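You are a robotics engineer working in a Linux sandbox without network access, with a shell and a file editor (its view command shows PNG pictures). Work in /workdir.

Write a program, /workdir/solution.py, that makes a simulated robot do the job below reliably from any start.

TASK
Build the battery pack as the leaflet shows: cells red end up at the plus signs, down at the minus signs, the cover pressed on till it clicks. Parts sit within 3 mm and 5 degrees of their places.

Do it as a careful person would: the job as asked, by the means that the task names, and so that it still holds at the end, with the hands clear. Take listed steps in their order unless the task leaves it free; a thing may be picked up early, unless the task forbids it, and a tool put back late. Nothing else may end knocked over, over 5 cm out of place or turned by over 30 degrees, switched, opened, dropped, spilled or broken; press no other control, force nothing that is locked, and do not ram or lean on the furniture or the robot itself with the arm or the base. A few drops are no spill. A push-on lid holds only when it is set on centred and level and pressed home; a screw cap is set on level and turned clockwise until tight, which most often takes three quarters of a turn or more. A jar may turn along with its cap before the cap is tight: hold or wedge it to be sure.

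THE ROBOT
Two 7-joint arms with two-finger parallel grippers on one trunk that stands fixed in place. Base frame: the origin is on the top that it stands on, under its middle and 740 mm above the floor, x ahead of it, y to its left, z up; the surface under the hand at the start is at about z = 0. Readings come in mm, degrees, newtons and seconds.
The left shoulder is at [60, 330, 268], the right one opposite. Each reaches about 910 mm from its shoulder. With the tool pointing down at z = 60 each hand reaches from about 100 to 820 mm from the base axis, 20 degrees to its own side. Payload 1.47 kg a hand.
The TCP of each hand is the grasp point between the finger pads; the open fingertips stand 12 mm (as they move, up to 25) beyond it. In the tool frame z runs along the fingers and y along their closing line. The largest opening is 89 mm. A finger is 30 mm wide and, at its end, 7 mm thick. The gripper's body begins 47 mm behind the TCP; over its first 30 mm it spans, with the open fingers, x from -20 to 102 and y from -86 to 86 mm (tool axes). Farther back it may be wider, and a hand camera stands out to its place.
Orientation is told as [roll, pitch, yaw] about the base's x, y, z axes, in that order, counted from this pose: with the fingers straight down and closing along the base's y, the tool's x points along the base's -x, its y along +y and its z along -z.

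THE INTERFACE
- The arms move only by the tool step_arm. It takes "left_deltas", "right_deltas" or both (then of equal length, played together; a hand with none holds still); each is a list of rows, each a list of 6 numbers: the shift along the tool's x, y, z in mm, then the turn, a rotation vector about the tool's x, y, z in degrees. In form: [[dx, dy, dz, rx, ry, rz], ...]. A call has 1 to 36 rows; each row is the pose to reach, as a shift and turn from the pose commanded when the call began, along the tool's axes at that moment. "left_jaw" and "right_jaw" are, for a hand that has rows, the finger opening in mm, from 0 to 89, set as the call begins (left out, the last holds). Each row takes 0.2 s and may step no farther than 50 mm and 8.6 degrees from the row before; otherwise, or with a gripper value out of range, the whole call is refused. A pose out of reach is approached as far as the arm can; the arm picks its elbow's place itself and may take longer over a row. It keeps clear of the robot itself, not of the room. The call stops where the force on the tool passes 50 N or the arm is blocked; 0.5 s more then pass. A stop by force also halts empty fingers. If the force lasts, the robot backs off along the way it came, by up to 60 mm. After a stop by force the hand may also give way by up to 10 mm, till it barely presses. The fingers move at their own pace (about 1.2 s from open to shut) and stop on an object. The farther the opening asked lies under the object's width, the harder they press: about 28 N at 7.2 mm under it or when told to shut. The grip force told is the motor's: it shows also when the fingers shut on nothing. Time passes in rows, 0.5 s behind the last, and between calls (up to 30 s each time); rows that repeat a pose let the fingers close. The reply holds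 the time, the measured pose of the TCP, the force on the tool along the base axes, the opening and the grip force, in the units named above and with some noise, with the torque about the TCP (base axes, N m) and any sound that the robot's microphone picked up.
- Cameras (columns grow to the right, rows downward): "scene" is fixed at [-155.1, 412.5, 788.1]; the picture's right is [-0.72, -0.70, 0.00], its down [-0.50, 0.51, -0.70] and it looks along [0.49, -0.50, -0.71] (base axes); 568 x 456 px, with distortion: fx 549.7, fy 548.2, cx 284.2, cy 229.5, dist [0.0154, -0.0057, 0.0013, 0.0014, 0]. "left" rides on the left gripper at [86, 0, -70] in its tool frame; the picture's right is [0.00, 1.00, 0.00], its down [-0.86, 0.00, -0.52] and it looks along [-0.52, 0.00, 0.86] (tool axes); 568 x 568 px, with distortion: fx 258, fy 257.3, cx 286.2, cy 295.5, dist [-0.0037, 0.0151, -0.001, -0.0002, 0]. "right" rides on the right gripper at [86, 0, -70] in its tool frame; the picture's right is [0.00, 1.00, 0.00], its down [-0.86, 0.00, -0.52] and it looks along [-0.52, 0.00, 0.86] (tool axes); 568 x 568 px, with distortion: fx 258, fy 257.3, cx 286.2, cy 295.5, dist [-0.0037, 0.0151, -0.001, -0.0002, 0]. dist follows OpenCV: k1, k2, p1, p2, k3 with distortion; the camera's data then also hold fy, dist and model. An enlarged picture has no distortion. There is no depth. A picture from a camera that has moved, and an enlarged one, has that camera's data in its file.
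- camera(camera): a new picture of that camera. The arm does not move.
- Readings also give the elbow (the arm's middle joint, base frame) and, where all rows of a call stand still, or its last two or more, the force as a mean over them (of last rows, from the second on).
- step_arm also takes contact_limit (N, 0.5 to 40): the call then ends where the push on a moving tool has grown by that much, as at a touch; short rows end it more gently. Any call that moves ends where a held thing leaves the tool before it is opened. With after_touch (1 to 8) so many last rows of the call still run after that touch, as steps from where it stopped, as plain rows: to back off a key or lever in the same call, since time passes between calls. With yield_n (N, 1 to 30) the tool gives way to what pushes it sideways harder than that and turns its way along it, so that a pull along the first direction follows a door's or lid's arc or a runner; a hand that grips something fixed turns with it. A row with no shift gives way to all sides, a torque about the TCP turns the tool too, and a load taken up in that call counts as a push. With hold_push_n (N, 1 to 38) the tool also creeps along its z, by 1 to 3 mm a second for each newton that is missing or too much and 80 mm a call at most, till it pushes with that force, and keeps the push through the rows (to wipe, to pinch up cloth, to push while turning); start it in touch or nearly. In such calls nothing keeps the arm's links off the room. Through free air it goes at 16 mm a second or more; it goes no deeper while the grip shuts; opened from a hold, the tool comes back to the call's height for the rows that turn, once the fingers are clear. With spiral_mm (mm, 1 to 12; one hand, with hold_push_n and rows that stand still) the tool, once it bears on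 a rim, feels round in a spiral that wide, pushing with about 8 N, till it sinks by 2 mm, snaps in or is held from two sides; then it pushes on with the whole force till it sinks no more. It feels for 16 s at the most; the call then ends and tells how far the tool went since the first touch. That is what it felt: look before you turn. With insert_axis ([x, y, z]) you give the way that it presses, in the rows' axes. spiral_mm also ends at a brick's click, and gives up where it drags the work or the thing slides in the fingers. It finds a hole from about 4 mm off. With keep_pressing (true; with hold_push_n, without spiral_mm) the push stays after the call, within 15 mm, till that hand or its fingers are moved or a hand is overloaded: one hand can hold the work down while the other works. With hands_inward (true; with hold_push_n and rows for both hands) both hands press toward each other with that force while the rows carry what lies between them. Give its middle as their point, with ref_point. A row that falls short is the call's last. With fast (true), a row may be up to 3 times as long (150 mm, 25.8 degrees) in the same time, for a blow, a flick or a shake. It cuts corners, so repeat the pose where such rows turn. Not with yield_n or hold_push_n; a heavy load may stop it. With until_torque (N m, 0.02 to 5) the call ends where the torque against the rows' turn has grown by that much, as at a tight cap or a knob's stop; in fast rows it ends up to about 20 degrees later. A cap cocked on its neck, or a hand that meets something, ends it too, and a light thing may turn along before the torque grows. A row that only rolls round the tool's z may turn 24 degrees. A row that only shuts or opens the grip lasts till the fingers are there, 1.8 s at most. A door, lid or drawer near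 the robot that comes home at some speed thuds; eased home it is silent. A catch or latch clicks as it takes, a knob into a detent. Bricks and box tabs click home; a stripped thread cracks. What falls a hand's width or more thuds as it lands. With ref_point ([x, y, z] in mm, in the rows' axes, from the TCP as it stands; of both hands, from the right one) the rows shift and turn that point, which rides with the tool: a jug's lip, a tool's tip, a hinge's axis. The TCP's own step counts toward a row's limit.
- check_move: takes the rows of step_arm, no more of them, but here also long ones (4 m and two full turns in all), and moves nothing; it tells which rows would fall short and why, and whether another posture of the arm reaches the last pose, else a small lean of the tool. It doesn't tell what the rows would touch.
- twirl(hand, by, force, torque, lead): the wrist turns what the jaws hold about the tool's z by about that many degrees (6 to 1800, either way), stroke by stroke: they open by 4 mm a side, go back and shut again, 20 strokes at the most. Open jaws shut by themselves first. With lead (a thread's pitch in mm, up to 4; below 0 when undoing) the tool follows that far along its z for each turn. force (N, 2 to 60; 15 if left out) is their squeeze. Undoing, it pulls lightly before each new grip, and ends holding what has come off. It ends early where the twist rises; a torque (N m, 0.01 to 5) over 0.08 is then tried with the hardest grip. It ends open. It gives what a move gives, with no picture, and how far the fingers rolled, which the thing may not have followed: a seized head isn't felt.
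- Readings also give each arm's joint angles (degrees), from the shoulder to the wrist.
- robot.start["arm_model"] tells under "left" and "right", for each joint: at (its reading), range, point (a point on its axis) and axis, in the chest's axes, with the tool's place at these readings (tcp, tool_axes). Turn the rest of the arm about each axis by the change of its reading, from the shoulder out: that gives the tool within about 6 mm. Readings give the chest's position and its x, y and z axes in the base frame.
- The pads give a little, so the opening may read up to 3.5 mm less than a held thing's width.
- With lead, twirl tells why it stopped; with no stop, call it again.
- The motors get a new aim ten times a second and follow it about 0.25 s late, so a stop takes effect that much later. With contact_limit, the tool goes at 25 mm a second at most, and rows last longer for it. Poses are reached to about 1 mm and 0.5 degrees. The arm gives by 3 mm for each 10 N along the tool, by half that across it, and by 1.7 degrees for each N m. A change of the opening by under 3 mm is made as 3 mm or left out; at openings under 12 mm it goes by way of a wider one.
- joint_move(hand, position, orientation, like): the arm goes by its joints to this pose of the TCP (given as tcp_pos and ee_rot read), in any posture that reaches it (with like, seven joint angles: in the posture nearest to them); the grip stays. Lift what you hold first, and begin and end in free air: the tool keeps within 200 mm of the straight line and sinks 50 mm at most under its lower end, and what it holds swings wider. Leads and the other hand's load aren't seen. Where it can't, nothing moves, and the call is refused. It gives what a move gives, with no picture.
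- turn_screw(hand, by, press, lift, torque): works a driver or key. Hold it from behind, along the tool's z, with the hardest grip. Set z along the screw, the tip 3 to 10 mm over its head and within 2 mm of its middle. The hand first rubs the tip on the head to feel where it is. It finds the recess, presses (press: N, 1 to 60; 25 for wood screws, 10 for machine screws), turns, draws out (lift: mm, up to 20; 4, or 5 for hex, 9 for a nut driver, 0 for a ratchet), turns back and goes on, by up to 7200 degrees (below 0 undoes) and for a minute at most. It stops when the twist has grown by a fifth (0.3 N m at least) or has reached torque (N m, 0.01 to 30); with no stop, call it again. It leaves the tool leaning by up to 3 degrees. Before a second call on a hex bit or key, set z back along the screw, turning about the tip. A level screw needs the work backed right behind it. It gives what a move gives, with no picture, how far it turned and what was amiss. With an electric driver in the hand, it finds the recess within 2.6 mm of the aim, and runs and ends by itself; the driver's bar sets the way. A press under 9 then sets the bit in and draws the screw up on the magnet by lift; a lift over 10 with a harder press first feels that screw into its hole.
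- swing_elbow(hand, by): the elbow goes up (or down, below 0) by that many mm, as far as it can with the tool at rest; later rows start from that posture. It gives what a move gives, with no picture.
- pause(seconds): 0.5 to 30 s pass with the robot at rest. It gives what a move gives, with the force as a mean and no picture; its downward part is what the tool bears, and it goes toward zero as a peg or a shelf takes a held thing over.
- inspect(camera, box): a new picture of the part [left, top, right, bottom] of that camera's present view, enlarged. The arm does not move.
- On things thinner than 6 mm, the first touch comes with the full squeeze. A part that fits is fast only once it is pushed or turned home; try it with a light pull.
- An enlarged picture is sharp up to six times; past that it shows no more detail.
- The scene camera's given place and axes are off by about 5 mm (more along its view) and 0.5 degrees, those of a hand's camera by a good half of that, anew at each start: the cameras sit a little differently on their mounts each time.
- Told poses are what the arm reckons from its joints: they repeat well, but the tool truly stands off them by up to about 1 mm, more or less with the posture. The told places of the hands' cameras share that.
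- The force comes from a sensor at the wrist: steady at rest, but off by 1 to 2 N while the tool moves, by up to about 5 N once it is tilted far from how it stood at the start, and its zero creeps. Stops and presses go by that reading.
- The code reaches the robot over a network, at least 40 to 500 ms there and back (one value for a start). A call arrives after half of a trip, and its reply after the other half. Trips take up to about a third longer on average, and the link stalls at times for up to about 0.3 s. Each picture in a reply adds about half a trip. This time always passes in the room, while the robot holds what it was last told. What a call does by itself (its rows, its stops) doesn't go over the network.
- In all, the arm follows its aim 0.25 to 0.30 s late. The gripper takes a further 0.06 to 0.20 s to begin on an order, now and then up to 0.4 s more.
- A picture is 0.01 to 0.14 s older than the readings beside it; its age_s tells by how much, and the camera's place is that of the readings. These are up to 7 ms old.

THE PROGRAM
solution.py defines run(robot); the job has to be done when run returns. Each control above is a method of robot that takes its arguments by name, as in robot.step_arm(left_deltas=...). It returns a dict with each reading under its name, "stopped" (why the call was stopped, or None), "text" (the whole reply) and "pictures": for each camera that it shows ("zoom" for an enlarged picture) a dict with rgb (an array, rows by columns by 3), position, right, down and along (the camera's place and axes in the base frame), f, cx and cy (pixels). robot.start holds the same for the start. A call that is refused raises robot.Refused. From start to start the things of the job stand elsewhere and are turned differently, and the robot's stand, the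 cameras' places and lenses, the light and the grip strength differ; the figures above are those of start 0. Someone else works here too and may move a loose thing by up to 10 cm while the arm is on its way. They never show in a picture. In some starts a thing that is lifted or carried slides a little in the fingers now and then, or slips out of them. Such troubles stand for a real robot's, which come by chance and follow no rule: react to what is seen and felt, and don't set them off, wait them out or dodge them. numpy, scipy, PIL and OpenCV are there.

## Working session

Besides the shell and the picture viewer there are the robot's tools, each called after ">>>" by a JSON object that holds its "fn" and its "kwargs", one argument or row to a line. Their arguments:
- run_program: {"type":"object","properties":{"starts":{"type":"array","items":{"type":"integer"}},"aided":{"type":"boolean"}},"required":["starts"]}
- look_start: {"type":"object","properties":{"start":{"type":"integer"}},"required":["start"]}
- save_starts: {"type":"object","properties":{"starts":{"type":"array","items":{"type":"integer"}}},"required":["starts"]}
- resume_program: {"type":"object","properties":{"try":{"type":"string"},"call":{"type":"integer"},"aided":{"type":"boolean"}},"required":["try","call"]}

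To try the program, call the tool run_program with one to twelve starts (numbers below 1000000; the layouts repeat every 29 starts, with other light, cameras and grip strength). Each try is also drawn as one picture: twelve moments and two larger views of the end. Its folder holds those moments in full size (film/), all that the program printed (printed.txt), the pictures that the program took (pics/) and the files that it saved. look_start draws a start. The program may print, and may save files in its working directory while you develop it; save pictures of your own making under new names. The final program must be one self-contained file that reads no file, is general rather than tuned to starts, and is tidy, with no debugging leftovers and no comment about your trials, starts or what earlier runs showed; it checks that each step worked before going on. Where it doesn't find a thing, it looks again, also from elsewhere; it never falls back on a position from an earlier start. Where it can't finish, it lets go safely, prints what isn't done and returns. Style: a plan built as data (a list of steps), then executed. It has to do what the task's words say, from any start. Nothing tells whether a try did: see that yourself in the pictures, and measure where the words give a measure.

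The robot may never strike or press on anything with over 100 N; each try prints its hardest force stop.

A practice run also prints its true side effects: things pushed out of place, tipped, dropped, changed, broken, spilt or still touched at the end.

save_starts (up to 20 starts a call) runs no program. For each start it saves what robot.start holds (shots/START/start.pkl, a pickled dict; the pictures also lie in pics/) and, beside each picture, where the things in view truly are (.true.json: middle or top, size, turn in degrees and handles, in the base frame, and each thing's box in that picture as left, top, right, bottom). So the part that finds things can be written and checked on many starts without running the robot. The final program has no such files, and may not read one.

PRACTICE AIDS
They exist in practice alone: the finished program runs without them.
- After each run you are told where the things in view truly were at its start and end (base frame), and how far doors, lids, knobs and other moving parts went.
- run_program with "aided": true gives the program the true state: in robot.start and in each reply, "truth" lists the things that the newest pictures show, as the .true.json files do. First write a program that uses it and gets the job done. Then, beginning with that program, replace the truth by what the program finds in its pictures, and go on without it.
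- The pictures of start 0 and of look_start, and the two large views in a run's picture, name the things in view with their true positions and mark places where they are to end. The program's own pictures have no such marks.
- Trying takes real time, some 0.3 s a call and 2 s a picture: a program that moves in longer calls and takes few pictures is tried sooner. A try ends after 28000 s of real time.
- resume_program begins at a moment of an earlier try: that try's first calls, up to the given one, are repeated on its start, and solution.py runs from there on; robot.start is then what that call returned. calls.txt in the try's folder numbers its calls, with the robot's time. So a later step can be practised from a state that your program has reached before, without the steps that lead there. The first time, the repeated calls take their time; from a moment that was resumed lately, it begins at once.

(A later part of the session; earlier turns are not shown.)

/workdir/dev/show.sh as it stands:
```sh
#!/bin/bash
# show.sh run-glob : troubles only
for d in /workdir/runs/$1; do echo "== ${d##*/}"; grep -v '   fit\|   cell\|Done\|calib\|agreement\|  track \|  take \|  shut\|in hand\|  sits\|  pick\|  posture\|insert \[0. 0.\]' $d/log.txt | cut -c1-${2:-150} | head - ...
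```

>>> {"fn": "run_program", "kwargs": {
  "starts": [116,119,123,126,130,131,132,134,135,138,140,144]
}}

```text
start 116: the program ran to its end; ended at 431 s after 234 calls; force stops 0; side effects: none; picture: runs/019_start116/film.png
truly, at the start (base frame, mm): green cell middle [228.0, 193.0, 42.0], turned -143.0 degrees; green cell middle [272.0, 144.0, 44.0], turned -90.0 degrees; green cell middle [272.0, 94.0, 44.0], turned -90.0 degrees; green cell middle [321.0, 219.0, 44.0], turned -90.0 degrees; green cell middle [321.0, 169.0, 44.0], turned -90.0 degrees; green cell middle [322.0, 119.0, 44.0], turned -90.0 degrees; green cell middle [322.0, 69.0, 44.0], turned -90.0 degrees; green cell middle [371.0, 194.0, 44.0], turned -90.0 degrees; green cell middle [372.0, 144.0, 44.0], turned -90.0 degrees; green cell middle [372.0, 94.0, 44.0], turned -90.0 degrees; blue circuit board middle [445.0, 145.0, 37.0], turned -90.0 degrees; white cell spacer middle [327.0, -467.0, 22.0], turned -91.0 degrees; yellow contact plate middle [405.0, -469.0, 19.0], turned -91.0 degrees; red pack cover middle [232.0, -411.0, 26.0], turned -120.0 degrees; cell board middle [352.0, 144.0, 15.0], turned -90.0 degrees; cell housing middle [349.0, -150.0, 53.0], turned -90.0 degrees
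truly, at the end (base frame, mm): green cell middle [331.0, -192.0, 51.0], turned -148.0 degrees; green cell middle [351.0, -129.0, 51.0], turned -90.0 degrees; green cell middle [351.0, -150.0, 51.0], turned -89.0 degrees; green cell middle [352.0, -170.0, 51.0], turned -89.0 degrees; green cell middle [330.0, -150.0, 51.0], turned -90.0 degrees; green cell middle [330.0, -128.0, 51.0], turned -89.0 degrees; green cell middle [331.0, -108.0, 51.0], turned -91.0 degrees; green cell middle [352.0, -107.0, 51.0], turned -90.0 degrees; green cell middle [330.0, -171.0, 51.0], turned -89.0 degrees; green cell middle [352.0, -192.0, 51.0], turned -89.0 degrees; blue circuit board middle [366.0, -149.0, 55.0], turned -90.0 degrees; red pack cover middle [345.0, -149.0, 79.0], turned -90.0 degrees; cell board middle [352.0, 144.0, 15.0], turned -90.0 degrees; pack parts board middle [311.0, -467.0, 9.0], turned -91.0 degrees; orange t-shirt middle [455.0, -664.0, 35.0], its own corners (two of the hem, then the upper outer ends) [[460.0, -583.0, 2.0], [478.0, -659.0, 1.0], [357.0, -680.0, 1.0], [528.0, -603.0, 3.0]], the middle of its top edge [403.0, -755.0, 2.0], 17% lying open; cell housing middle [349.0, -149.0, 53.0], turned -90.0 degrees
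[233 427s] Done: cover pressed on.

start 119: the program ran to its end; ended at 429 s after 247 calls; force stops 0; side effects: none; picture: runs/019_start119/film.png
truly, at the start (base frame, mm): green cell middle [214.0, 290.0, 33.0], turned 27.0 degrees; green cell middle [270.0, 235.0, 44.0], turned -90.0 degrees; green cell middle [206.0, 186.0, 33.0], turned -69.0 degrees; green cell middle [320.0, 310.0, 44.0], turned -90.0 degrees; green cell middle [320.0, 260.0, 44.0], turned -90.0 degrees; green cell middle [320.0, 210.0, 44.0], turned -90.0 degrees; green cell middle [314.0, 87.0, 16.0], turned -1.0 degrees; green cell middle [401.0, 276.0, 42.0], turned 122.0 degrees; green cell middle [370.0, 235.0, 44.0], turned -90.0 degrees; green cell middle [415.0, 159.0, 42.0], turned 125.0 degrees; blue circuit board middle [443.0, 235.0, 37.0], turned -90.0 degrees; white cell spacer middle [352.0, -336.0, 22.0], turned -88.0 degrees; yellow contact plate middle [430.0, -334.0, 19.0], turned -88.0 degrees; red pack cover middle [246.0, -330.0, 26.0], turned 116.0 degrees; battery leaflet middle [599.0, -155.0, 133.0], turned -93.0 degrees; cell housing middle [349.0, -50.0, 53.0], turned -90.0 degrees
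truly, at the end (base frame, mm): green cell middle [352.0, -92.0, 51.0], turned -63.0 degrees; green cell middle [351.0, -71.0, 51.0], turned -92.0 degrees; green cell middle [330.0, -50.0, 51.0], turned -78.0 degrees; green cell middle [330.0, -29.0, 51.0], turned -90.0 degrees; green cell middle [352.0, -8.0, 51.0], turned -90.0 degrees; green cell middle [352.0, -29.0, 51.0], turned -94.0 degrees; green cell middle [331.0, -92.0, 51.0], turned 174.0 degrees; green cell middle [352.0, -50.0, 51.0], turned 123.0 degrees; green cell middle [330.0, -71.0, 51.0], turned -90.0 degrees; green cell middle [331.0, -8.0, 51.0], turned 123.0 degrees; blue circuit board middle [366.0, -50.0, 55.0], turned -90.0 degrees; red pack cover middle [345.0, -50.0, 79.0], turned 90.0 degrees; cell board middle [350.0, 235.0, 15.0], turned -90.0 degrees; pack parts board middle [336.0, -336.0, 9.0], turned -88.0 degrees; orange t-shirt middle [455.0, -564.0, 35.0], its own corners (two of the hem, then the upper outer ends) [[460.0, -483.0, 2.0], [478.0, -559.0, 1.0], [357.0, -580.0, 1.0], [528.0, -503.0, 3.0]], the middle of its top edge [402.0, -656.0, 2.0], 17% lying open; battery leaflet middle [599.0, -155.0, 133.0], turned -93.0 degrees
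[246 426s] Done: cover pressed on.

start 123: the program ran to its end; ended at 557 s after 298 calls; force stops 0; side effects: none; picture: runs/019_start123/film.png
truly, at the start (base frame, mm): green cell middle [193.0, 398.0, 9.0], turned 93.0 degrees; green cell middle [283.0, 335.0, 44.0], turned -91.0 degrees; green cell middle [283.0, 285.0, 44.0], turned -91.0 degrees; green cell middle [335.0, 409.0, 44.0], turned -91.0 degrees; green cell middle [334.0, 359.0, 44.0], turned -91.0 degrees; green cell middle [333.0, 309.0, 44.0], turned -91.0 degrees; green cell middle [355.0, 187.0, 16.0], turned 169.0 degrees; green cell middle [384.0, 383.0, 44.0], turned -91.0 degrees; green cell middle [383.0, 333.0, 44.0], turned -91.0 degrees; green cell middle [433.0, 258.0, 42.0], turned 16.0 degrees; blue circuit board middle [456.0, 332.0, 37.0], turned -91.0 degrees; white cell spacer middle [369.0, -237.0, 22.0], turned -87.0 degrees; yellow contact plate middle [447.0, -233.0, 19.0], turned -87.0 degrees; red pack cover middle [247.0, -164.0, 26.0], turned 46.0 degrees; cell housing middle [349.0, 50.0, 53.0], turned -90.0 degrees; pack jig middle [345.0, 50.0, 16.0], turned -90.0 degrees
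truly, at the end (base frame, mm): green cell middle [331.0, 8.0, 51.0], turned 9.0 degrees; green cell middle [331.0, 29.0, 51.0], turned -92.0 degrees; green cell middle [331.0, 50.0, 51.0], turned -91.0 degrees; green cell middle [352.0, 72.0, 51.0], turned -94.0 degrees; green cell middle [352.0, 92.0, 51.0], turned -91.0 degrees; green cell middle [331.0, 71.0, 51.0], turned -92.0 degrees; green cell middle [352.0, 8.0, 51.0], turned -51.0 degrees; green cell middle [352.0, 50.0, 51.0], turned -91.0 degrees; green cell middle [352.0, 30.0, 51.0], turned -95.0 degrees; green cell middle [331.0, 92.0, 51.0], turned -5.0 degrees; blue circuit board middle [366.0, 51.0, 55.0], turned -90.0 degrees; red pack cover middle [345.0, 50.0, 79.0], turned 90.0 degrees; cell board middle [363.0, 333.0, 15.0], turned -91.0 degrees; pack parts board middle [353.0, -237.0, 9.0], turned -87.0 degrees; orange t-shirt middle [455.0, -464.0, 35.0], its own corners (two of the hem, then the upper outer ends) [[460.0, -383.0, 2.0], [478.0, -459.0, 1.0], [357.0, -480.0, 1.0], [528.0, -403.0, 3.0]], the middle of its top edge [402.0, -556.0, 2.0], 17% lying open; cell housing middle [349.0, 50.0, 53.0], turned -90.0 degrees
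[292 551s]   posture right 9 -> 38 [ 36.  -2.  18. 127.   1.  54.   8.] [ 23.  -2.  30. 127.   1.  5

start 126: the program ran to its end; ended at 439 s after 245 calls; force stops 0; side effects: none; picture: runs/019_start126/film.png
truly, at the start (base frame, mm): green cell middle [172.0, 180.0, 33.0], turned -46.0 degrees; green cell middle [256.0, 127.0, 44.0], turned -84.0 degrees; green cell middle [262.0, 77.0, 44.0], turned -84.0 degrees; green cell middle [298.0, 206.0, 44.0], turned -84.0 degrees; green cell middle [304.0, 157.0, 44.0], turned -84.0 degrees; green cell middle [309.0, 107.0, 44.0], turned -84.0 degrees; green cell middle [314.0, 57.0, 44.0], turned -84.0 degrees; green cell middle [351.0, 187.0, 44.0], turned -84.0 degrees; green cell middle [356.0, 137.0, 44.0], turned -84.0 degrees; green cell middle [361.0, 87.0, 44.0], turned -84.0 degrees; blue circuit board middle [429.0, 145.0, 37.0], turned -84.0 degrees; white cell spacer middle [332.0, -439.0, 22.0], turned -95.0 degrees; yellow contact plate middle [409.0, -445.0, 19.0], turned -95.0 degrees; red pack cover middle [244.0, -432.0, 26.0], turned -95.0 degrees; cell housing middle [349.0, -150.0, 53.0], turned -90.0 degrees; battery leaflet middle [609.0, -199.0, 133.0], turned -90.0 degrees
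truly, at the end (base frame, mm): green cell middle [331.0, -191.0, 51.0], turned 35.0 degrees; green cell middle [352.0, -129.0, 51.0], turned -77.0 degrees; green cell middle [352.0, -149.0, 51.0], turned -84.0 degrees; green cell middle [331.0, -171.0, 51.0], turned -78.0 degrees; green cell middle [331.0, -108.0, 51.0], turned -79.0 degrees; green cell middle [331.0, -129.0, 51.0], turned -77.0 degrees; green cell middle [352.0, -192.0, 51.0], turned -77.0 degrees; green cell middle [352.0, -107.0, 51.0], turned -84.0 degrees; green cell middle [352.0, -171.0, 51.0], turned -78.0 degrees; green cell middle [331.0, -150.0, 51.0], turned -77.0 degrees; blue circuit board middle [366.0, -149.0, 55.0], turned -90.0 degrees; red pack cover middle [345.0, -150.0, 79.0], turned -90.0 degrees; cell board middle [336.0, 135.0, 15.0], turned -84.0 degrees; pack parts board middle [316.0, -437.0, 9.0], turned -95.0 degrees; orange t-shirt middle [455.0, -664.0, 35.0], its own corners (two of the hem, then the upper outer ends) [[460.0, -583.0, 2.0], [478.0, -659.0, 1.0], [357.0, -680.0, 1.0], [528.0, -603.0, 3.0]], the middle of its top edge [403.0, -755.0, 2.0], 17% lying open; cell housing middle [349.0, -150.0, 53.0], turned -90.0 degrees
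[244 436s] Done: cover pressed on.

start 130: the program ran to its end; ended at 600 s after 305 calls; force stops 0; side effects: none; picture: runs/019_start130/film.png
truly, at the start (base frame, mm): green cell middle [220.0, 435.0, 44.0], turned -90.0 degrees; green cell middle [220.0, 385.0, 44.0], turned -90.0 degrees; green cell middle [154.0, 341.0, 33.0], turned -67.0 degrees; green cell middle [270.0, 460.0, 44.0], turned -90.0 degrees; green cell middle [270.0, 410.0, 44.0], turned -90.0 degrees; green cell middle [270.0, 360.0, 44.0], turned -90.0 degrees; green cell middle [298.0, 240.0, 16.0], turned -176.0 degrees; green cell middle [320.0, 435.0, 44.0], turned -90.0 degrees; green cell middle [320.0, 385.0, 44.0], turned -90.0 degrees; green cell middle [320.0, 335.0, 44.0], turned -90.0 degrees; blue circuit board middle [393.0, 385.0, 37.0], turned -90.0 degrees; white cell spacer middle [282.0, -183.0, 22.0], turned -94.0 degrees; yellow contact plate middle [360.0, -188.0, 19.0], turned -94.0 degrees; red pack cover middle [193.0, -136.0, 26.0], turned -91.0 degrees; orange t-shirt middle [405.0, -414.0, 35.0], its own corners (two of the hem, then the upper outer ends) [[410.0, -333.0, 2.0], [428.0, -409.0, 1.0], [307.0, -430.0, 1.0], [478.0, -353.0, 3.0]], the middle of its top edge [352.0, -506.0, 2.0], 17% lying open; cell board middle [300.0, 385.0, 15.0], turned -90.0 degrees
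truly, at the end (base frame, mm): green cell middle [280.0, 100.0, 51.0], turned -170.0 degrees; green cell middle [302.0, 79.0, 51.0], turned -80.0 degrees; green cell middle [280.0, 79.0, 51.0], turned 156.0 degrees; green cell middle [280.0, 59.0, 51.0], turned 179.0 degrees; green cell middle [280.0, 143.0, 51.0], turned -90.0 degrees; green cell middle [281.0, 122.0, 51.0], turned -90.0 degrees; green cell middle [301.0, 58.0, 51.0], turned -17.0 degrees; green cell middle [301.0, 143.0, 51.0], turned -90.0 degrees; green cell middle [302.0, 121.0, 51.0], turned -89.0 degrees; green cell middle [301.0, 100.0, 51.0], turned -90.0 degrees; blue circuit board middle [316.0, 101.0, 55.0], turned -90.0 degrees; red pack cover middle [295.0, 101.0, 79.0], turned -90.0 degrees; cell board middle [300.0, 385.0, 15.0], turned -90.0 degrees; pack parts board middle [267.0, -182.0, 9.0], turned -94.0 degrees; orange t-shirt middle [405.0, -414.0, 35.0], its own corners (two of the hem, then the upper outer ends) [[410.0, -333.0, 2.0], [428.0, -409.0, 1.0], [307.0, -430.0, 1.0], [478.0, -353.0, 3.0]], the middle of its top edge [352.0, -506.0, 2.0], 17% lying open; cell housing middle [299.0, 101.0, 53.0], turned -90.0 degrees
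[304 597s] Done: cover pressed on.

start 131: the program ran to its end; ended at 480 s after 257 calls; force stops 0; side effects: none; picture: runs/019_start131/film.png
truly, at the start (base frame, mm): green cell middle [249.0, 276.0, 44.0], turned -85.0 degrees; green cell middle [254.0, 226.0, 44.0], turned -85.0 degrees; green cell middle [176.0, 139.0, 9.0], turned 93.0 degrees; green cell middle [296.0, 305.0, 44.0], turned -85.0 degrees; green cell middle [301.0, 256.0, 44.0], turned -85.0 degrees; green cell middle [306.0, 206.0, 44.0], turned -85.0 degrees; green cell middle [339.0, 119.0, 33.0], turned 57.0 degrees; green cell middle [349.0, 285.0, 44.0], turned -85.0 degrees; green cell middle [353.0, 236.0, 44.0], turned -85.0 degrees; green cell middle [358.0, 186.0, 44.0], turned -85.0 degrees; blue circuit board middle [426.0, 242.0, 37.0], turned -85.0 degrees; white cell spacer middle [370.0, -342.0, 22.0], turned -90.0 degrees; yellow contact plate middle [448.0, -341.0, 19.0], turned -90.0 degrees; red pack cover middle [282.0, -342.0, 26.0], turned -90.0 degrees; battery leaflet middle [603.0, -50.0, 133.0], turned -90.0 degrees; cell housing middle [349.0, -50.0, 53.0], turned -90.0 degrees
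truly, at the end (base frame, mm): green cell middle [352.0, -92.0, 51.0], turned -79.0 degrees; green cell middle [331.0, -29.0, 51.0], turned -77.0 degrees; green cell middle [331.0, -92.0, 51.0], turned -163.0 degrees; green cell middle [352.0, -29.0, 51.0], turned -77.0 degrees; green cell middle [352.0, -7.0, 51.0], turned -77.0 degrees; green cell middle [332.0, -71.0, 51.0], turned -76.0 degrees; green cell middle [331.0, -50.0, 51.0], turned 57.0 degrees; green cell middle [331.0, -7.0, 51.0], turned -79.0 degrees; green cell middle [352.0, -71.0, 51.0], turned -79.0 degrees; green cell middle [352.0, -50.0, 51.0], turned -82.0 degrees; blue circuit board middle [366.0, -50.0, 55.0], turned -90.0 degrees; red pack cover middle [346.0, -50.0, 79.0], turned -90.0 degrees; cell board middle [333.0, 234.0, 15.0], turned -85.0 degrees; pack parts board middle [354.0, -342.0, 9.0], turned -90.0 degrees; orange t-shirt middle [455.0, -564.0, 35.0], its own corners (two of the hem, then the upper outer ends) [[460.0, -483.0, 2.0], [478.0, -559.0, 1.0], [357.0, -580.0, 1.0], [528.0, -503.0, 3.0]], the middle of its top edge [403.0, -655.0, 2.0], 17% lying open; cell housing middle [350.0, -50.0, 53.0], turned -90.0 degrees
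[256 476s] Done: cover pressed on.

start 132: the program ran to its end; ended at 713 s after 338 calls; force stops 0; side effects: none; picture: runs/019_start132/film.png
truly, at the start (base frame, mm): green cell middle [182.0, 391.0, 9.0], turned -89.0 degrees; green cell middle [270.0, 335.0, 44.0], turned -90.0 degrees; green cell middle [178.0, 280.0, 9.0], turned 90.0 degrees; green cell middle [320.0, 410.0, 44.0], turned -90.0 degrees; green cell middle [320.0, 360.0, 44.0], turned -90.0 degrees; green cell middle [320.0, 310.0, 44.0], turned -90.0 degrees; green cell middle [303.0, 189.0, 16.0], turned 128.0 degrees; green cell middle [370.0, 385.0, 44.0], turned -90.0 degrees; green cell middle [370.0, 335.0, 44.0], turned -90.0 degrees; green cell middle [423.0, 197.0, 9.0], turned -168.0 degrees; blue circuit board middle [443.0, 335.0, 37.0], turned -90.0 degrees; white cell spacer middle [350.0, -227.0, 22.0], turned -95.0 degrees; yellow contact plate middle [427.0, -235.0, 19.0], turned -95.0 degrees; red pack cover middle [245.0, -174.0, 26.0], turned -77.0 degrees; cell housing middle [349.0, 50.0, 53.0], turned -90.0 degrees; pack jig middle [345.0, 50.0, 16.0], turned -90.0 degrees
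truly, at the end (base frame, mm): green cell middle [352.0, 8.0, 51.0], turned -56.0 degrees; green cell middle [352.0, 30.0, 51.0], turned -89.0 degrees; green cell middle [331.0, 29.0, 51.0], turned 103.0 degrees; green cell middle [331.0, 8.0, 51.0], turned -179.0 degrees; green cell middle [352.0, 93.0, 51.0], turned -89.0 degrees; green cell middle [352.0, 72.0, 51.0], turned -89.0 degrees; green cell middle [331.0, 92.0, 51.0], turned -89.0 degrees; green cell middle [331.0, 71.0, 51.0], turned -89.0 degrees; green cell middle [352.0, 51.0, 51.0], turned 94.0 degrees; blue circuit board middle [367.0, 51.0, 55.0], turned -90.0 degrees; red pack cover middle [345.0, 50.0, 79.0], turned -90.0 degrees; cell board middle [350.0, 335.0, 15.0], turned -90.0 degrees; pack parts board middle [334.0, -226.0, 9.0], turned -95.0 degrees; orange t-shirt middle [455.0, -464.0, 35.0], its own corners (two of the hem, then the upper outer ends) [[460.0, -383.0, 2.0], [478.0, -459.0, 1.0], [357.0, -480.0, 1.0], [528.0, -403.0, 3.0]], the middle of its top edge [403.0, -555.0, 2.0], 17% lying open; cell housing middle [349.0, 50.0, 53.0], turned -90.0 degrees; pack jig middle [345.0, 50.0, 16.0], turned -90.0 degrees
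[336 710s] Done: cover pressed on.

start 134: the program ran to its end; ended at 504 s after 265 calls; force stops 0; side effects: none; picture: runs/019_start134/film.png
truly, at the start (base frame, mm): green cell middle [270.0, 185.0, 44.0], turned -90.0 degrees; green cell middle [270.0, 135.0, 44.0], turned -90.0 degrees; green cell middle [236.0, 86.0, 42.0], turned -148.0 degrees; green cell middle [320.0, 210.0, 44.0], turned -90.0 degrees; green cell middle [320.0, 160.0, 44.0], turned -90.0 degrees; green cell middle [320.0, 110.0, 44.0], turned -90.0 degrees; green cell middle [307.0, -10.0, 16.0], turned 19.0 degrees; green cell middle [370.0, 185.0, 44.0], turned -90.0 degrees; green cell middle [370.0, 135.0, 44.0], turned -90.0 degrees; green cell middle [443.0, 59.0, 42.0], turned -135.0 degrees; blue circuit board middle [443.0, 135.0, 37.0], turned -90.0 degrees; white cell spacer middle [342.0, -436.0, 22.0], turned -93.0 degrees; yellow contact plate middle [420.0, -440.0, 19.0], turned -93.0 degrees; red pack cover middle [254.0, -431.0, 26.0], turned -93.0 degrees; cell housing middle [349.0, -150.0, 53.0], turned -90.0 degrees; pack jig middle [345.0, -150.0, 16.0], turned -90.0 degrees
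truly, at the end (base frame, mm): green cell middle [351.0, -150.0, 51.0], turned -90.0 degrees; green cell middle [351.0, -171.0, 51.0], turned -92.0 degrees; green cell middle [330.0, -150.0, 51.0], turned -145.0 degrees; green cell middle [330.0, -129.0, 51.0], turned -91.0 degrees; green cell middle [330.0, -108.0, 51.0], turned -92.0 degrees; green cell middle [351.0, -129.0, 51.0], turned -89.0 degrees; green cell middle [330.0, -192.0, 51.0], turned -143.0 degrees; green cell middle [351.0, -107.0, 51.0], turned -91.0 degrees; green cell middle [331.0, -170.0, 51.0], turned -90.0 degrees; green cell middle [351.0, -192.0, 51.0], turned -135.0 degrees; blue circuit board middle [366.0, -150.0, 55.0], turned -90.0 degrees; red pack cover middle [345.0, -150.0, 79.0], turned -90.0 degrees; cell board middle [350.0, 135.0, 15.0], turned -90.0 degrees; pack parts board middle [326.0, -435.0, 9.0], turned -93.0 degrees; orange t-shirt middle [455.0, -664.0, 35.0], its own corners (two of the hem, then the upper outer ends) [[460.0, -583.0, 2.0], [478.0, -659.0, 1.0], [357.0, -680.0, 1.0], [528.0, -603.0, 3.0]], the middle of its top edge [403.0, -755.0, 2.0], 17% lying open; cell housing middle [349.0, -150.0, 53.0], turned -90.0 degrees
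[264 500s] Done: cover pressed on.

start 135: the program ran to its end; ended at 525 s after 262 calls; force stops 0; side effects: none; picture: runs/019_start135/film.png
truly, at the start (base frame, mm): green cell middle [217.0, 180.0, 42.0], turned -66.0 degrees; green cell middle [258.0, 134.0, 44.0], turned -89.0 degrees; green cell middle [259.0, 84.0, 44.0], turned -89.0 degrees; green cell middle [307.0, 210.0, 44.0], turned -89.0 degrees; green cell middle [308.0, 160.0, 44.0], turned -89.0 degrees; green cell middle [309.0, 110.0, 44.0], turned -89.0 degrees; green cell middle [294.0, -3.0, 9.0], turned -3.0 degrees; green cell middle [357.0, 186.0, 44.0], turned -89.0 degrees; green cell middle [358.0, 136.0, 44.0], turned -89.0 degrees; green cell middle [359.0, 86.0, 44.0], turned -89.0 degrees; blue circuit board middle [431.0, 138.0, 37.0], turned -89.0 degrees; white cell spacer middle [375.0, -428.0, 22.0], turned -93.0 degrees; yellow contact plate middle [453.0, -432.0, 19.0], turned -93.0 degrees; red pack cover middle [287.0, -517.0, 26.0], turned -106.0 degrees; cell housing middle [349.0, -150.0, 53.0], turned -90.0 degrees; battery leaflet middle [604.0, -101.0, 133.0], turned -90.0 degrees
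truly, at the end (base frame, mm): green cell middle [331.0, -149.0, 51.0], turned -64.0 degrees; green cell middle [352.0, -170.0, 51.0], turned -85.0 degrees; green cell middle [352.0, -149.0, 51.0], turned -89.0 degrees; green cell middle [352.0, -128.0, 51.0], turned -89.0 degrees; green cell middle [330.0, -107.0, 51.0], turned -88.0 degrees; green cell middle [330.0, -170.0, 51.0], turned -88.0 degrees; green cell middle [330.0, -191.0, 51.0], turned -16.0 degrees; green cell middle [351.0, -108.0, 51.0], turned -88.0 degrees; green cell middle [331.0, -129.0, 51.0], turned -88.0 degrees; green cell middle [352.0, -192.0, 51.0], turned -88.0 degrees; blue circuit board middle [366.0, -149.0, 55.0], turned -90.0 degrees; red pack cover middle [345.0, -149.0, 79.0], turned -90.0 degrees; cell board middle [338.0, 136.0, 15.0], turned -89.0 degrees; pack parts board middle [359.0, -427.0, 9.0], turned -93.0 degrees; orange t-shirt middle [455.0, -664.0, 35.0], its own corners (two of the hem, then the upper outer ends) [[460.0, -583.0, 2.0], [478.0, -659.0, 1.0], [357.0, -680.0, 1.0], [528.0, -603.0, 3.0]], the middle of its top edge [403.0, -755.0, 2.0], 17% lying open; cell housing middle [349.0, -149.0, 53.0], turned -90.0 degrees
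[261 522s] Done: cover pressed on.

start 138: the program ran to its end; ended at 501 s after 255 calls; force stops 0; side effects: none; picture: runs/019_start138/film.png
truly, at the start (base frame, mm): green cell middle [270.0, 185.0, 44.0], turned -90.0 degrees; green cell middle [270.0, 135.0, 44.0], turned -90.0 degrees; green cell middle [233.0, 80.0, 42.0], turned -114.0 degrees; green cell middle [320.0, 210.0, 44.0], turned -90.0 degrees; green cell middle [320.0, 160.0, 44.0], turned -90.0 degrees; green cell middle [320.0, 110.0, 44.0], turned -90.0 degrees; green cell middle [337.0, -2.0, 9.0], turned -179.0 degrees; green cell middle [471.0, 159.0, 42.0], turned 164.0 degrees; green cell middle [370.0, 135.0, 44.0], turned -90.0 degrees; green cell middle [429.0, -17.0, 9.0], turned -154.0 degrees; blue circuit board middle [443.0, 135.0, 37.0], turned -90.0 degrees; white cell spacer middle [371.0, -430.0, 22.0], turned -95.0 degrees; yellow contact plate middle [448.0, -437.0, 19.0], turned -95.0 degrees; red pack cover middle [283.0, -422.0, 26.0], turned -95.0 degrees; cell housing middle [349.0, -150.0, 53.0], turned -90.0 degrees; cell board middle [350.0, 135.0, 15.0], turned -90.0 degrees
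truly, at the end (base frame, mm): green cell middle [351.0, -108.0, 51.0], turned -90.0 degrees; green cell middle [331.0, -171.0, 51.0], turned -88.0 degrees; green cell middle [352.0, -149.0, 51.0], turned -114.0 degrees; green cell middle [351.0, -129.0, 51.0], turned -90.0 degrees; green cell middle [331.0, -108.0, 51.0], turned -90.0 degrees; green cell middle [351.0, -171.0, 51.0], turned -88.0 degrees; green cell middle [331.0, -191.0, 51.0], turned -49.0 degrees; green cell middle [330.0, -149.0, 51.0], turned 170.0 degrees; green cell middle [330.0, -129.0, 51.0], turned -90.0 degrees; green cell middle [351.0, -191.0, 51.0], turned 74.0 degrees; blue circuit board middle [366.0, -149.0, 55.0], turned -90.0 degrees; red pack cover middle [345.0, -149.0, 79.0], turned -90.0 degrees; cell board middle [350.0, 135.0, 15.0], turned -90.0 degrees; pack parts board middle [355.0, -428.0, 9.0], turned -95.0 degrees; orange t-shirt middle [455.0, -664.0, 35.0], its own corners (two of the hem, then the upper outer ends) [[460.0, -583.0, 2.0], [478.0, -659.0, 1.0], [357.0, -680.0, 1.0], [528.0, -603.0, 3.0]], the middle of its top edge [403.0, -755.0, 2.0], 17% lying open; cell housing middle [349.0, -149.0, 53.0], turned -90.0 degrees
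[254 498s] Done: cover pressed on.

start 140: the program ran to its end; ended at 454 s after 243 calls; force stops 0; side effects: none; picture: runs/019_start140/film.png
truly, at the start (base frame, mm): green cell middle [270.0, 385.0, 44.0], turned -90.0 degrees; green cell middle [270.0, 335.0, 44.0], turned -90.0 degrees; green cell middle [182.0, 258.0, 33.0], turned 84.0 degrees; green cell middle [320.0, 410.0, 44.0], turned -90.0 degrees; green cell middle [320.0, 360.0, 44.0], turned -90.0 degrees; green cell middle [320.0, 310.0, 44.0], turned -90.0 degrees; green cell middle [318.0, 220.0, 33.0], turned 165.0 degrees; green cell middle [370.0, 385.0, 44.0], turned -90.0 degrees; green cell middle [370.0, 335.0, 44.0], turned -90.0 degrees; green cell middle [370.0, 285.0, 44.0], turned -90.0 degrees; blue circuit board middle [443.0, 335.0, 37.0], turned -90.0 degrees; white cell spacer middle [368.0, -239.0, 22.0], turned -92.0 degrees; yellow contact plate middle [445.0, -242.0, 19.0], turned -92.0 degrees; red pack cover middle [274.0, -167.0, 26.0], turned 63.0 degrees; battery leaflet middle [607.0, 68.0, 133.0], turned -90.0 degrees; cell housing middle [349.0, 50.0, 53.0], turned -90.0 degrees
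truly, at the end (base frame, mm): green cell middle [351.0, 93.0, 51.0], turned -90.0 degrees; green cell middle [330.0, 29.0, 51.0], turned -90.0 degrees; green cell middle [330.0, 9.0, 51.0], turned 58.0 degrees; green cell middle [351.0, 71.0, 51.0], turned -89.0 degrees; green cell middle [330.0, 93.0, 51.0], turned -90.0 degrees; green cell middle [351.0, 29.0, 51.0], turned -89.0 degrees; green cell middle [351.0, 9.0, 51.0], turned 171.0 degrees; green cell middle [351.0, 50.0, 51.0], turned -90.0 degrees; green cell middle [330.0, 72.0, 51.0], turned -90.0 degrees; green cell middle [330.0, 50.0, 51.0], turned -90.0 degrees; blue circuit board middle [365.0, 50.0, 55.0], turned -90.0 degrees; red pack cover middle [345.0, 50.0, 79.0], turned 90.0 degrees; cell board middle [350.0, 335.0, 15.0], turned -90.0 degrees; pack parts board middle [352.0, -239.0, 9.0], turned -92.0 degrees; orange t-shirt middle [455.0, -464.0, 35.0], its own corners (two of the hem, then the upper outer ends) [[460.0, -383.0, 2.0], [478.0, -459.0, 1.0], [357.0, -480.0, 1.0], [528.0, -403.0, 3.0]], the middle of its top edge [402.0, -556.0, 2.0], 17% lying open; cell housing middle [349.0, 50.0, 53.0], turned -90.0 degrees
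[240 448s]   posture right -6 -> 38 [ 42.  -2.  11. 127.   0.  54.   9.] [ 24.  -1.  30. 127.   1.

start 144: the program ran to its end; ended at 539 s after 257 calls; force stops 0; side effects: none; picture: runs/019_start144/film.png
truly, at the start (base frame, mm): green cell middle [168.0, 189.0, 9.0], turned 87.0 degrees; green cell middle [249.0, 138.0, 44.0], turned -92.0 degrees; green cell middle [247.0, 88.0, 44.0], turned -92.0 degrees; green cell middle [301.0, 211.0, 44.0], turned -92.0 degrees; green cell middle [299.0, 161.0, 44.0], turned -92.0 degrees; green cell middle [298.0, 111.0, 44.0], turned -92.0 degrees; green cell middle [297.0, 61.0, 44.0], turned -92.0 degrees; green cell middle [350.0, 185.0, 44.0], turned -92.0 degrees; green cell middle [349.0, 135.0, 44.0], turned -92.0 degrees; green cell middle [347.0, 85.0, 44.0], turned -92.0 degrees; blue circuit board middle [422.0, 133.0, 37.0], turned -92.0 degrees; white cell spacer middle [343.0, -436.0, 22.0], turned -93.0 degrees; yellow contact plate middle [421.0, -440.0, 19.0], turned -93.0 degrees; red pack cover middle [255.0, -432.0, 26.0], turned -93.0 degrees; cell board middle [329.0, 135.0, 15.0], turned -92.0 degrees; cell housing middle [349.0, -150.0, 53.0], turned -90.0 degrees
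truly, at the end (base frame, mm): green cell middle [351.0, -129.0, 51.0], turned -93.0 degrees; green cell middle [330.0, -107.0, 51.0], turned -93.0 degrees; green cell middle [352.0, -171.0, 51.0], turned -92.0 degrees; green cell middle [352.0, -150.0, 51.0], turned -102.0 degrees; green cell middle [330.0, -171.0, 51.0], turned -93.0 degrees; green cell middle [351.0, -192.0, 51.0], turned -93.0 degrees; green cell middle [351.0, -108.0, 51.0], turned -101.0 degrees; green cell middle [330.0, -129.0, 51.0], turned -92.0 degrees; green cell middle [331.0, -150.0, 51.0], turned -93.0 degrees; blue circuit board middle [365.0, -150.0, 55.0], turned -90.0 degrees; red pack cover middle [345.0, -150.0, 79.0], turned -90.0 degrees; cell board middle [329.0, 135.0, 15.0], turned -92.0 degrees; pack parts board middle [327.0, -436.0, 9.0], turned -93.0 degrees; orange t-shirt middle [455.0, -664.0, 35.0], its own corners (two of the hem, then the upper outer ends) [[460.0, -583.0, 2.0], [478.0, -659.0, 1.0], [357.0, -680.0, 1.0], [528.0, -603.0, 3.0]], the middle of its top edge [403.0, -755.0, 2.0], 17% lying open; cell housing middle [349.0, -150.0, 53.0], turned -90.0 degrees; pack jig middle [345.0, -150.0, 16.0], turned -90.0 degrees
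[255 535s] Done: cover pressed on.
```

```bash
cd /workdir && dev/show.sh '019*' 150 12; for d in runs/019*; do echo $d $(grep -c Done $d/log.txt); done
```

```text
== 019_start116
[23 41s] survey [318.95 114.74  62.01] False
[23 41s]    mark circuit board 0.74 [0. 0. 0.]
[183 337s] survey [ 318.57 -414.79   62.4 ] False
[183 337s]    mark cover 2.58 [0. 0. 0.]
[227 418s]   ! snap None
[227 418s]   press 26 [ 345.5 -147.3   94.9] [-6.3 -6.7 23.8]
[233 427s] Done: cover pressed on.
== 019_start119
[21 36s] survey [321.36 215.21  61.99] False
[21 36s]    mark circuit board 0.83 [0. 0. 0.]
[100 182s]   handover 90.0 -0.0 41.0 -0.0 | 105.0 -10.0 -38.0 0.0
[196 342s] survey [ 322.25 -314.25   62.  ] False
[196 342s]    mark cover 2.57 [0. 0. 0.]
[240 418s]   ! snap None
[240 418s]   press 26 [345.3 -49.8  94.2] [-9.1 -7.9 24.8]
[246 426s] Done: cover pressed on.
== 019_start123
[21 40s] survey [320.31 315.06  62.01] False
[21 40s]    mark circuit board 0.89 [0. 0. 0.]
[82 159s]   handover 90.0 0.0 41.0 -0.0 | 105.0 -10.0 -37.0 0.0
[111 221s] REFUSED joint_move it found no way there; nothing moved
[112 224s] Trying again: the left arm fell short of its aim.
[113 227s] REFUSED joint_move it found no way there; nothing moved
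[114 229s] Trying again: the left arm fell short of its aim.
[116 233s] REFUSED joint_move it found no way there; nothing moved
[130 263s] survey [204.89   0.     0.  ] False
[130 263s]    mark cover 1.46 [0. 0. 0.]
[141 293s]   handover 270.0 -0.0 45.0 -0.0 | 15.0 -43.0 12.0 -0.0
[244 468s] survey [ 320.69 -214.84   62.66] False
[292 551s]   posture right 9 -> 38 [ 36.  -2.  18. 127.   1.  54.   8.] [ 23.  -
== 019_start126
[23 40s] survey [319.06 114.28  62.01] False
[23 40s]    mark circuit board 0.72 [0. 0. 0.]
[194 349s] survey [ 318.77 -415.25   61.78] False
[194 349s]    mark cover 2.58 [0. 0. 0.]
[238 427s]   ! snap None
[238 427s]   press 26 [ 346.3 -149.    99.5] [-10.7  -4.4  27.5]
[244 436s] Done: cover pressed on.
== 019_start130
[25 51s] survey [269.05 365.56  62.01] False
[25 51s]    mark circuit board 0.29 [0. 0. 0.]
[84 172s]   handover 90.0 -0.0 41.0 0.0 | 105.0 -11.0 -40.0 0.0
[114 240s]   handover 180.0 45.0 -0.0 -0.0 | 269.0 -1.0 45.0 0.0
[129 270s]   handover 90.0 0.0 -45.0 0.0 | 90.0 0.0 43.0 0.0
[185 374s] Trying again: the fingers had no room round the cell.
[191 381s] survey [152.34 342.34  32.22] False
[200 407s]   handover -90.0 -0.0 -60.0 0.0 | 270.0 -0.0 59.0 0.0
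[216 440s]   handover 90.0 -0.0 -45.0 -0.0 | 90.0 -0.0 44.0 0.0
[256 511s] survey [ 269.19 -163.62   62.24] False
[256 511s]    mark cover 2.49 [0. 0. 0.]
[298 588s]   ! snap None
[304 597s] Done: cover pressed on.
== 019_start131
[21 39s] survey [321.   215.59  62.  ] False
[21 39s]    mark circuit board 0.71 [0. 0. 0.]
[100 197s]   handover 90.0 -0.0 49.0 -0.0 | 195.0 -47.0 12.0 -0.0
[206 385s] survey [ 321.51 -314.19   62.59] False
[206 385s]    mark cover 2.51 [0. 0. 0.]
[216 406s]   ! None stopped in row 5 (right hand): the held thing left the tool; the commanded pose is now the measured one
[217 408s] Trying again: the spacer is not between the fingers.
[250 467s]   ! snap None
[250 467s]   press 26 [345.7 -49.6  94.4] [-12.1  -7.6  26.8]
[256 476s] Done: cover pressed on.
== 019_start132
[21 43s] survey [320.01 315.94  62.01] False
[21 43s]    mark circuit board 0.75 [0. 0. 0.]
[54 121s]   handover 90.0 0.0 45.0 0.0 | -15.0 43.0 12.0 -0.0
[80 173s]   handover 90.0 -0.0 41.0 0.0 | 105.0 -11.0 -40.0 0.0
[104 228s] Trying again: the left arm fell short of its aim.
[112 252s] REFUSED joint_move it found no way there; nothing moved
[114 258s]   handover 270.0 -0.0 -45.0 0.0 | 270.0 0.0 45.0 0.0
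[136 311s] Trying again: the left arm fell short of its aim.
[143 333s] Trying again: the fingers did not close squarely on the cell.
[150 342s] survey [176.9  279.49   8.86] False
[157 373s]   handover 180.0 45.0 -0.0 0.0 | 269.0 -0.0 45.0 0.0
[170 400s]   handover 90.0 -0.0 -45.0 -0.0 | 90.0 -0.0 43.0 0.0
[336 710s] Done: cover pressed on.
== 019_start134
[23 42s] survey [320.25 114.44  62.  ] False
[23 42s]    mark circuit board 0.69 [0. 0. 0.]
[99 199s]   handover 90.0 0.0 38.0 -0.0 | 105.0 -10.0 -37.0 0.0
[216 410s] survey [ 319.18 -414.89   61.75] False
[216 410s]    mark cover 2.58 [0. 0. 0.]
[258 491s]   ! snap None
[258 491s]   press 26 [ 344.7 -149.1   93.3] [-9.3 -4.5 25.1]
[264 500s] Done: cover pressed on.
== 019_start135
[23 45s] survey [321.28 115.35  62.02] False
[23 45s]    mark circuit board 0.54 [0. 0. 0.]
[115 236s]   handover 90.0 0.0 49.0 -0.0 | -15.0 47.0 13.0 -0.0
[213 426s] survey [ 320.17 -414.05   61.76] False
[213 426s]    mark cover 2.35 [0. 0. 0.]
[255 512s]   ! snap None
[255 512s]   press 26 [ 344.6 -149.7   92.7] [-8.8 -9.1 25. ]
[261 522s] Done: cover pressed on.
== 019_start138
[23 42s] survey [319.74 115.82  62.  ] False
[23 42s]    mark circuit board 0.82 [0. 0. 0.]
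[86 178s]   handover 90.0 0.0 45.0 -0.0 | -15.0 43.0 12.0 -0.0
[110 228s]   handover 90.0 -0.0 49.0 0.0 | 195.0 -47.0 13.0 -0.0
[206 408s] survey [ 319.32 -413.8    61.86] False
[206 408s]    mark cover 2.64 [0. 0. 0.]
[248 489s]   ! snap None
[248 489s]   press 26 [ 345.2 -148.9   93.8] [-9.9 -6.7 25. ]
[254 498s] Done: cover pressed on.
== 019_start140
[21 42s] survey [319.68 316.41  62.01] False
[21 42s]    mark circuit board 0.81 [0. 0. 0.]
[190 359s] survey [ 319.11 -213.66   62.08] False
[190 359s]    mark cover 2.71 [0. 0. 0.]
[234 440s]   ! snap None
[234 440s]   press 26 [344.7  51.3  93.6] [ -7.  -10.2  25.6]
[240 448s]   posture right -6 -> 38 [ 42.  -2.  11. 127.   0.  54.   9.] [ 24.  
== 019_start144
[23 46s] survey [320.91 115.73  62.  ] False
[23 46s]    mark circuit board 0.58 [0. 0. 0.]
[99 218s] REFUSED joint_move it found no way there; nothing moved
[101 222s]   handover 90.0 -0.0 49.0 0.0 | 195.0 -47.0 13.0 0.0
[199 423s] survey [ 321.28 -413.94   62.14] False
[199 423s]    mark cover 2.62 [0. 0. 0.]
[249 525s]   ! snap None
[249 525s]   press 26 [ 346.  -149.4   94.3] [-10.4  -3.8  24. ]
[255 535s] Done: cover pressed on.
runs/019_start116 18
runs/019_start119 18
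runs/019_start123 18
runs/019_start126 18
runs/019_start130 18
runs/019_start131 18
runs/019_start132 18
runs/019_start134 18
runs/019_start135 18
runs/019_start138 18
runs/019_start140 18
runs/019_start144 18
```

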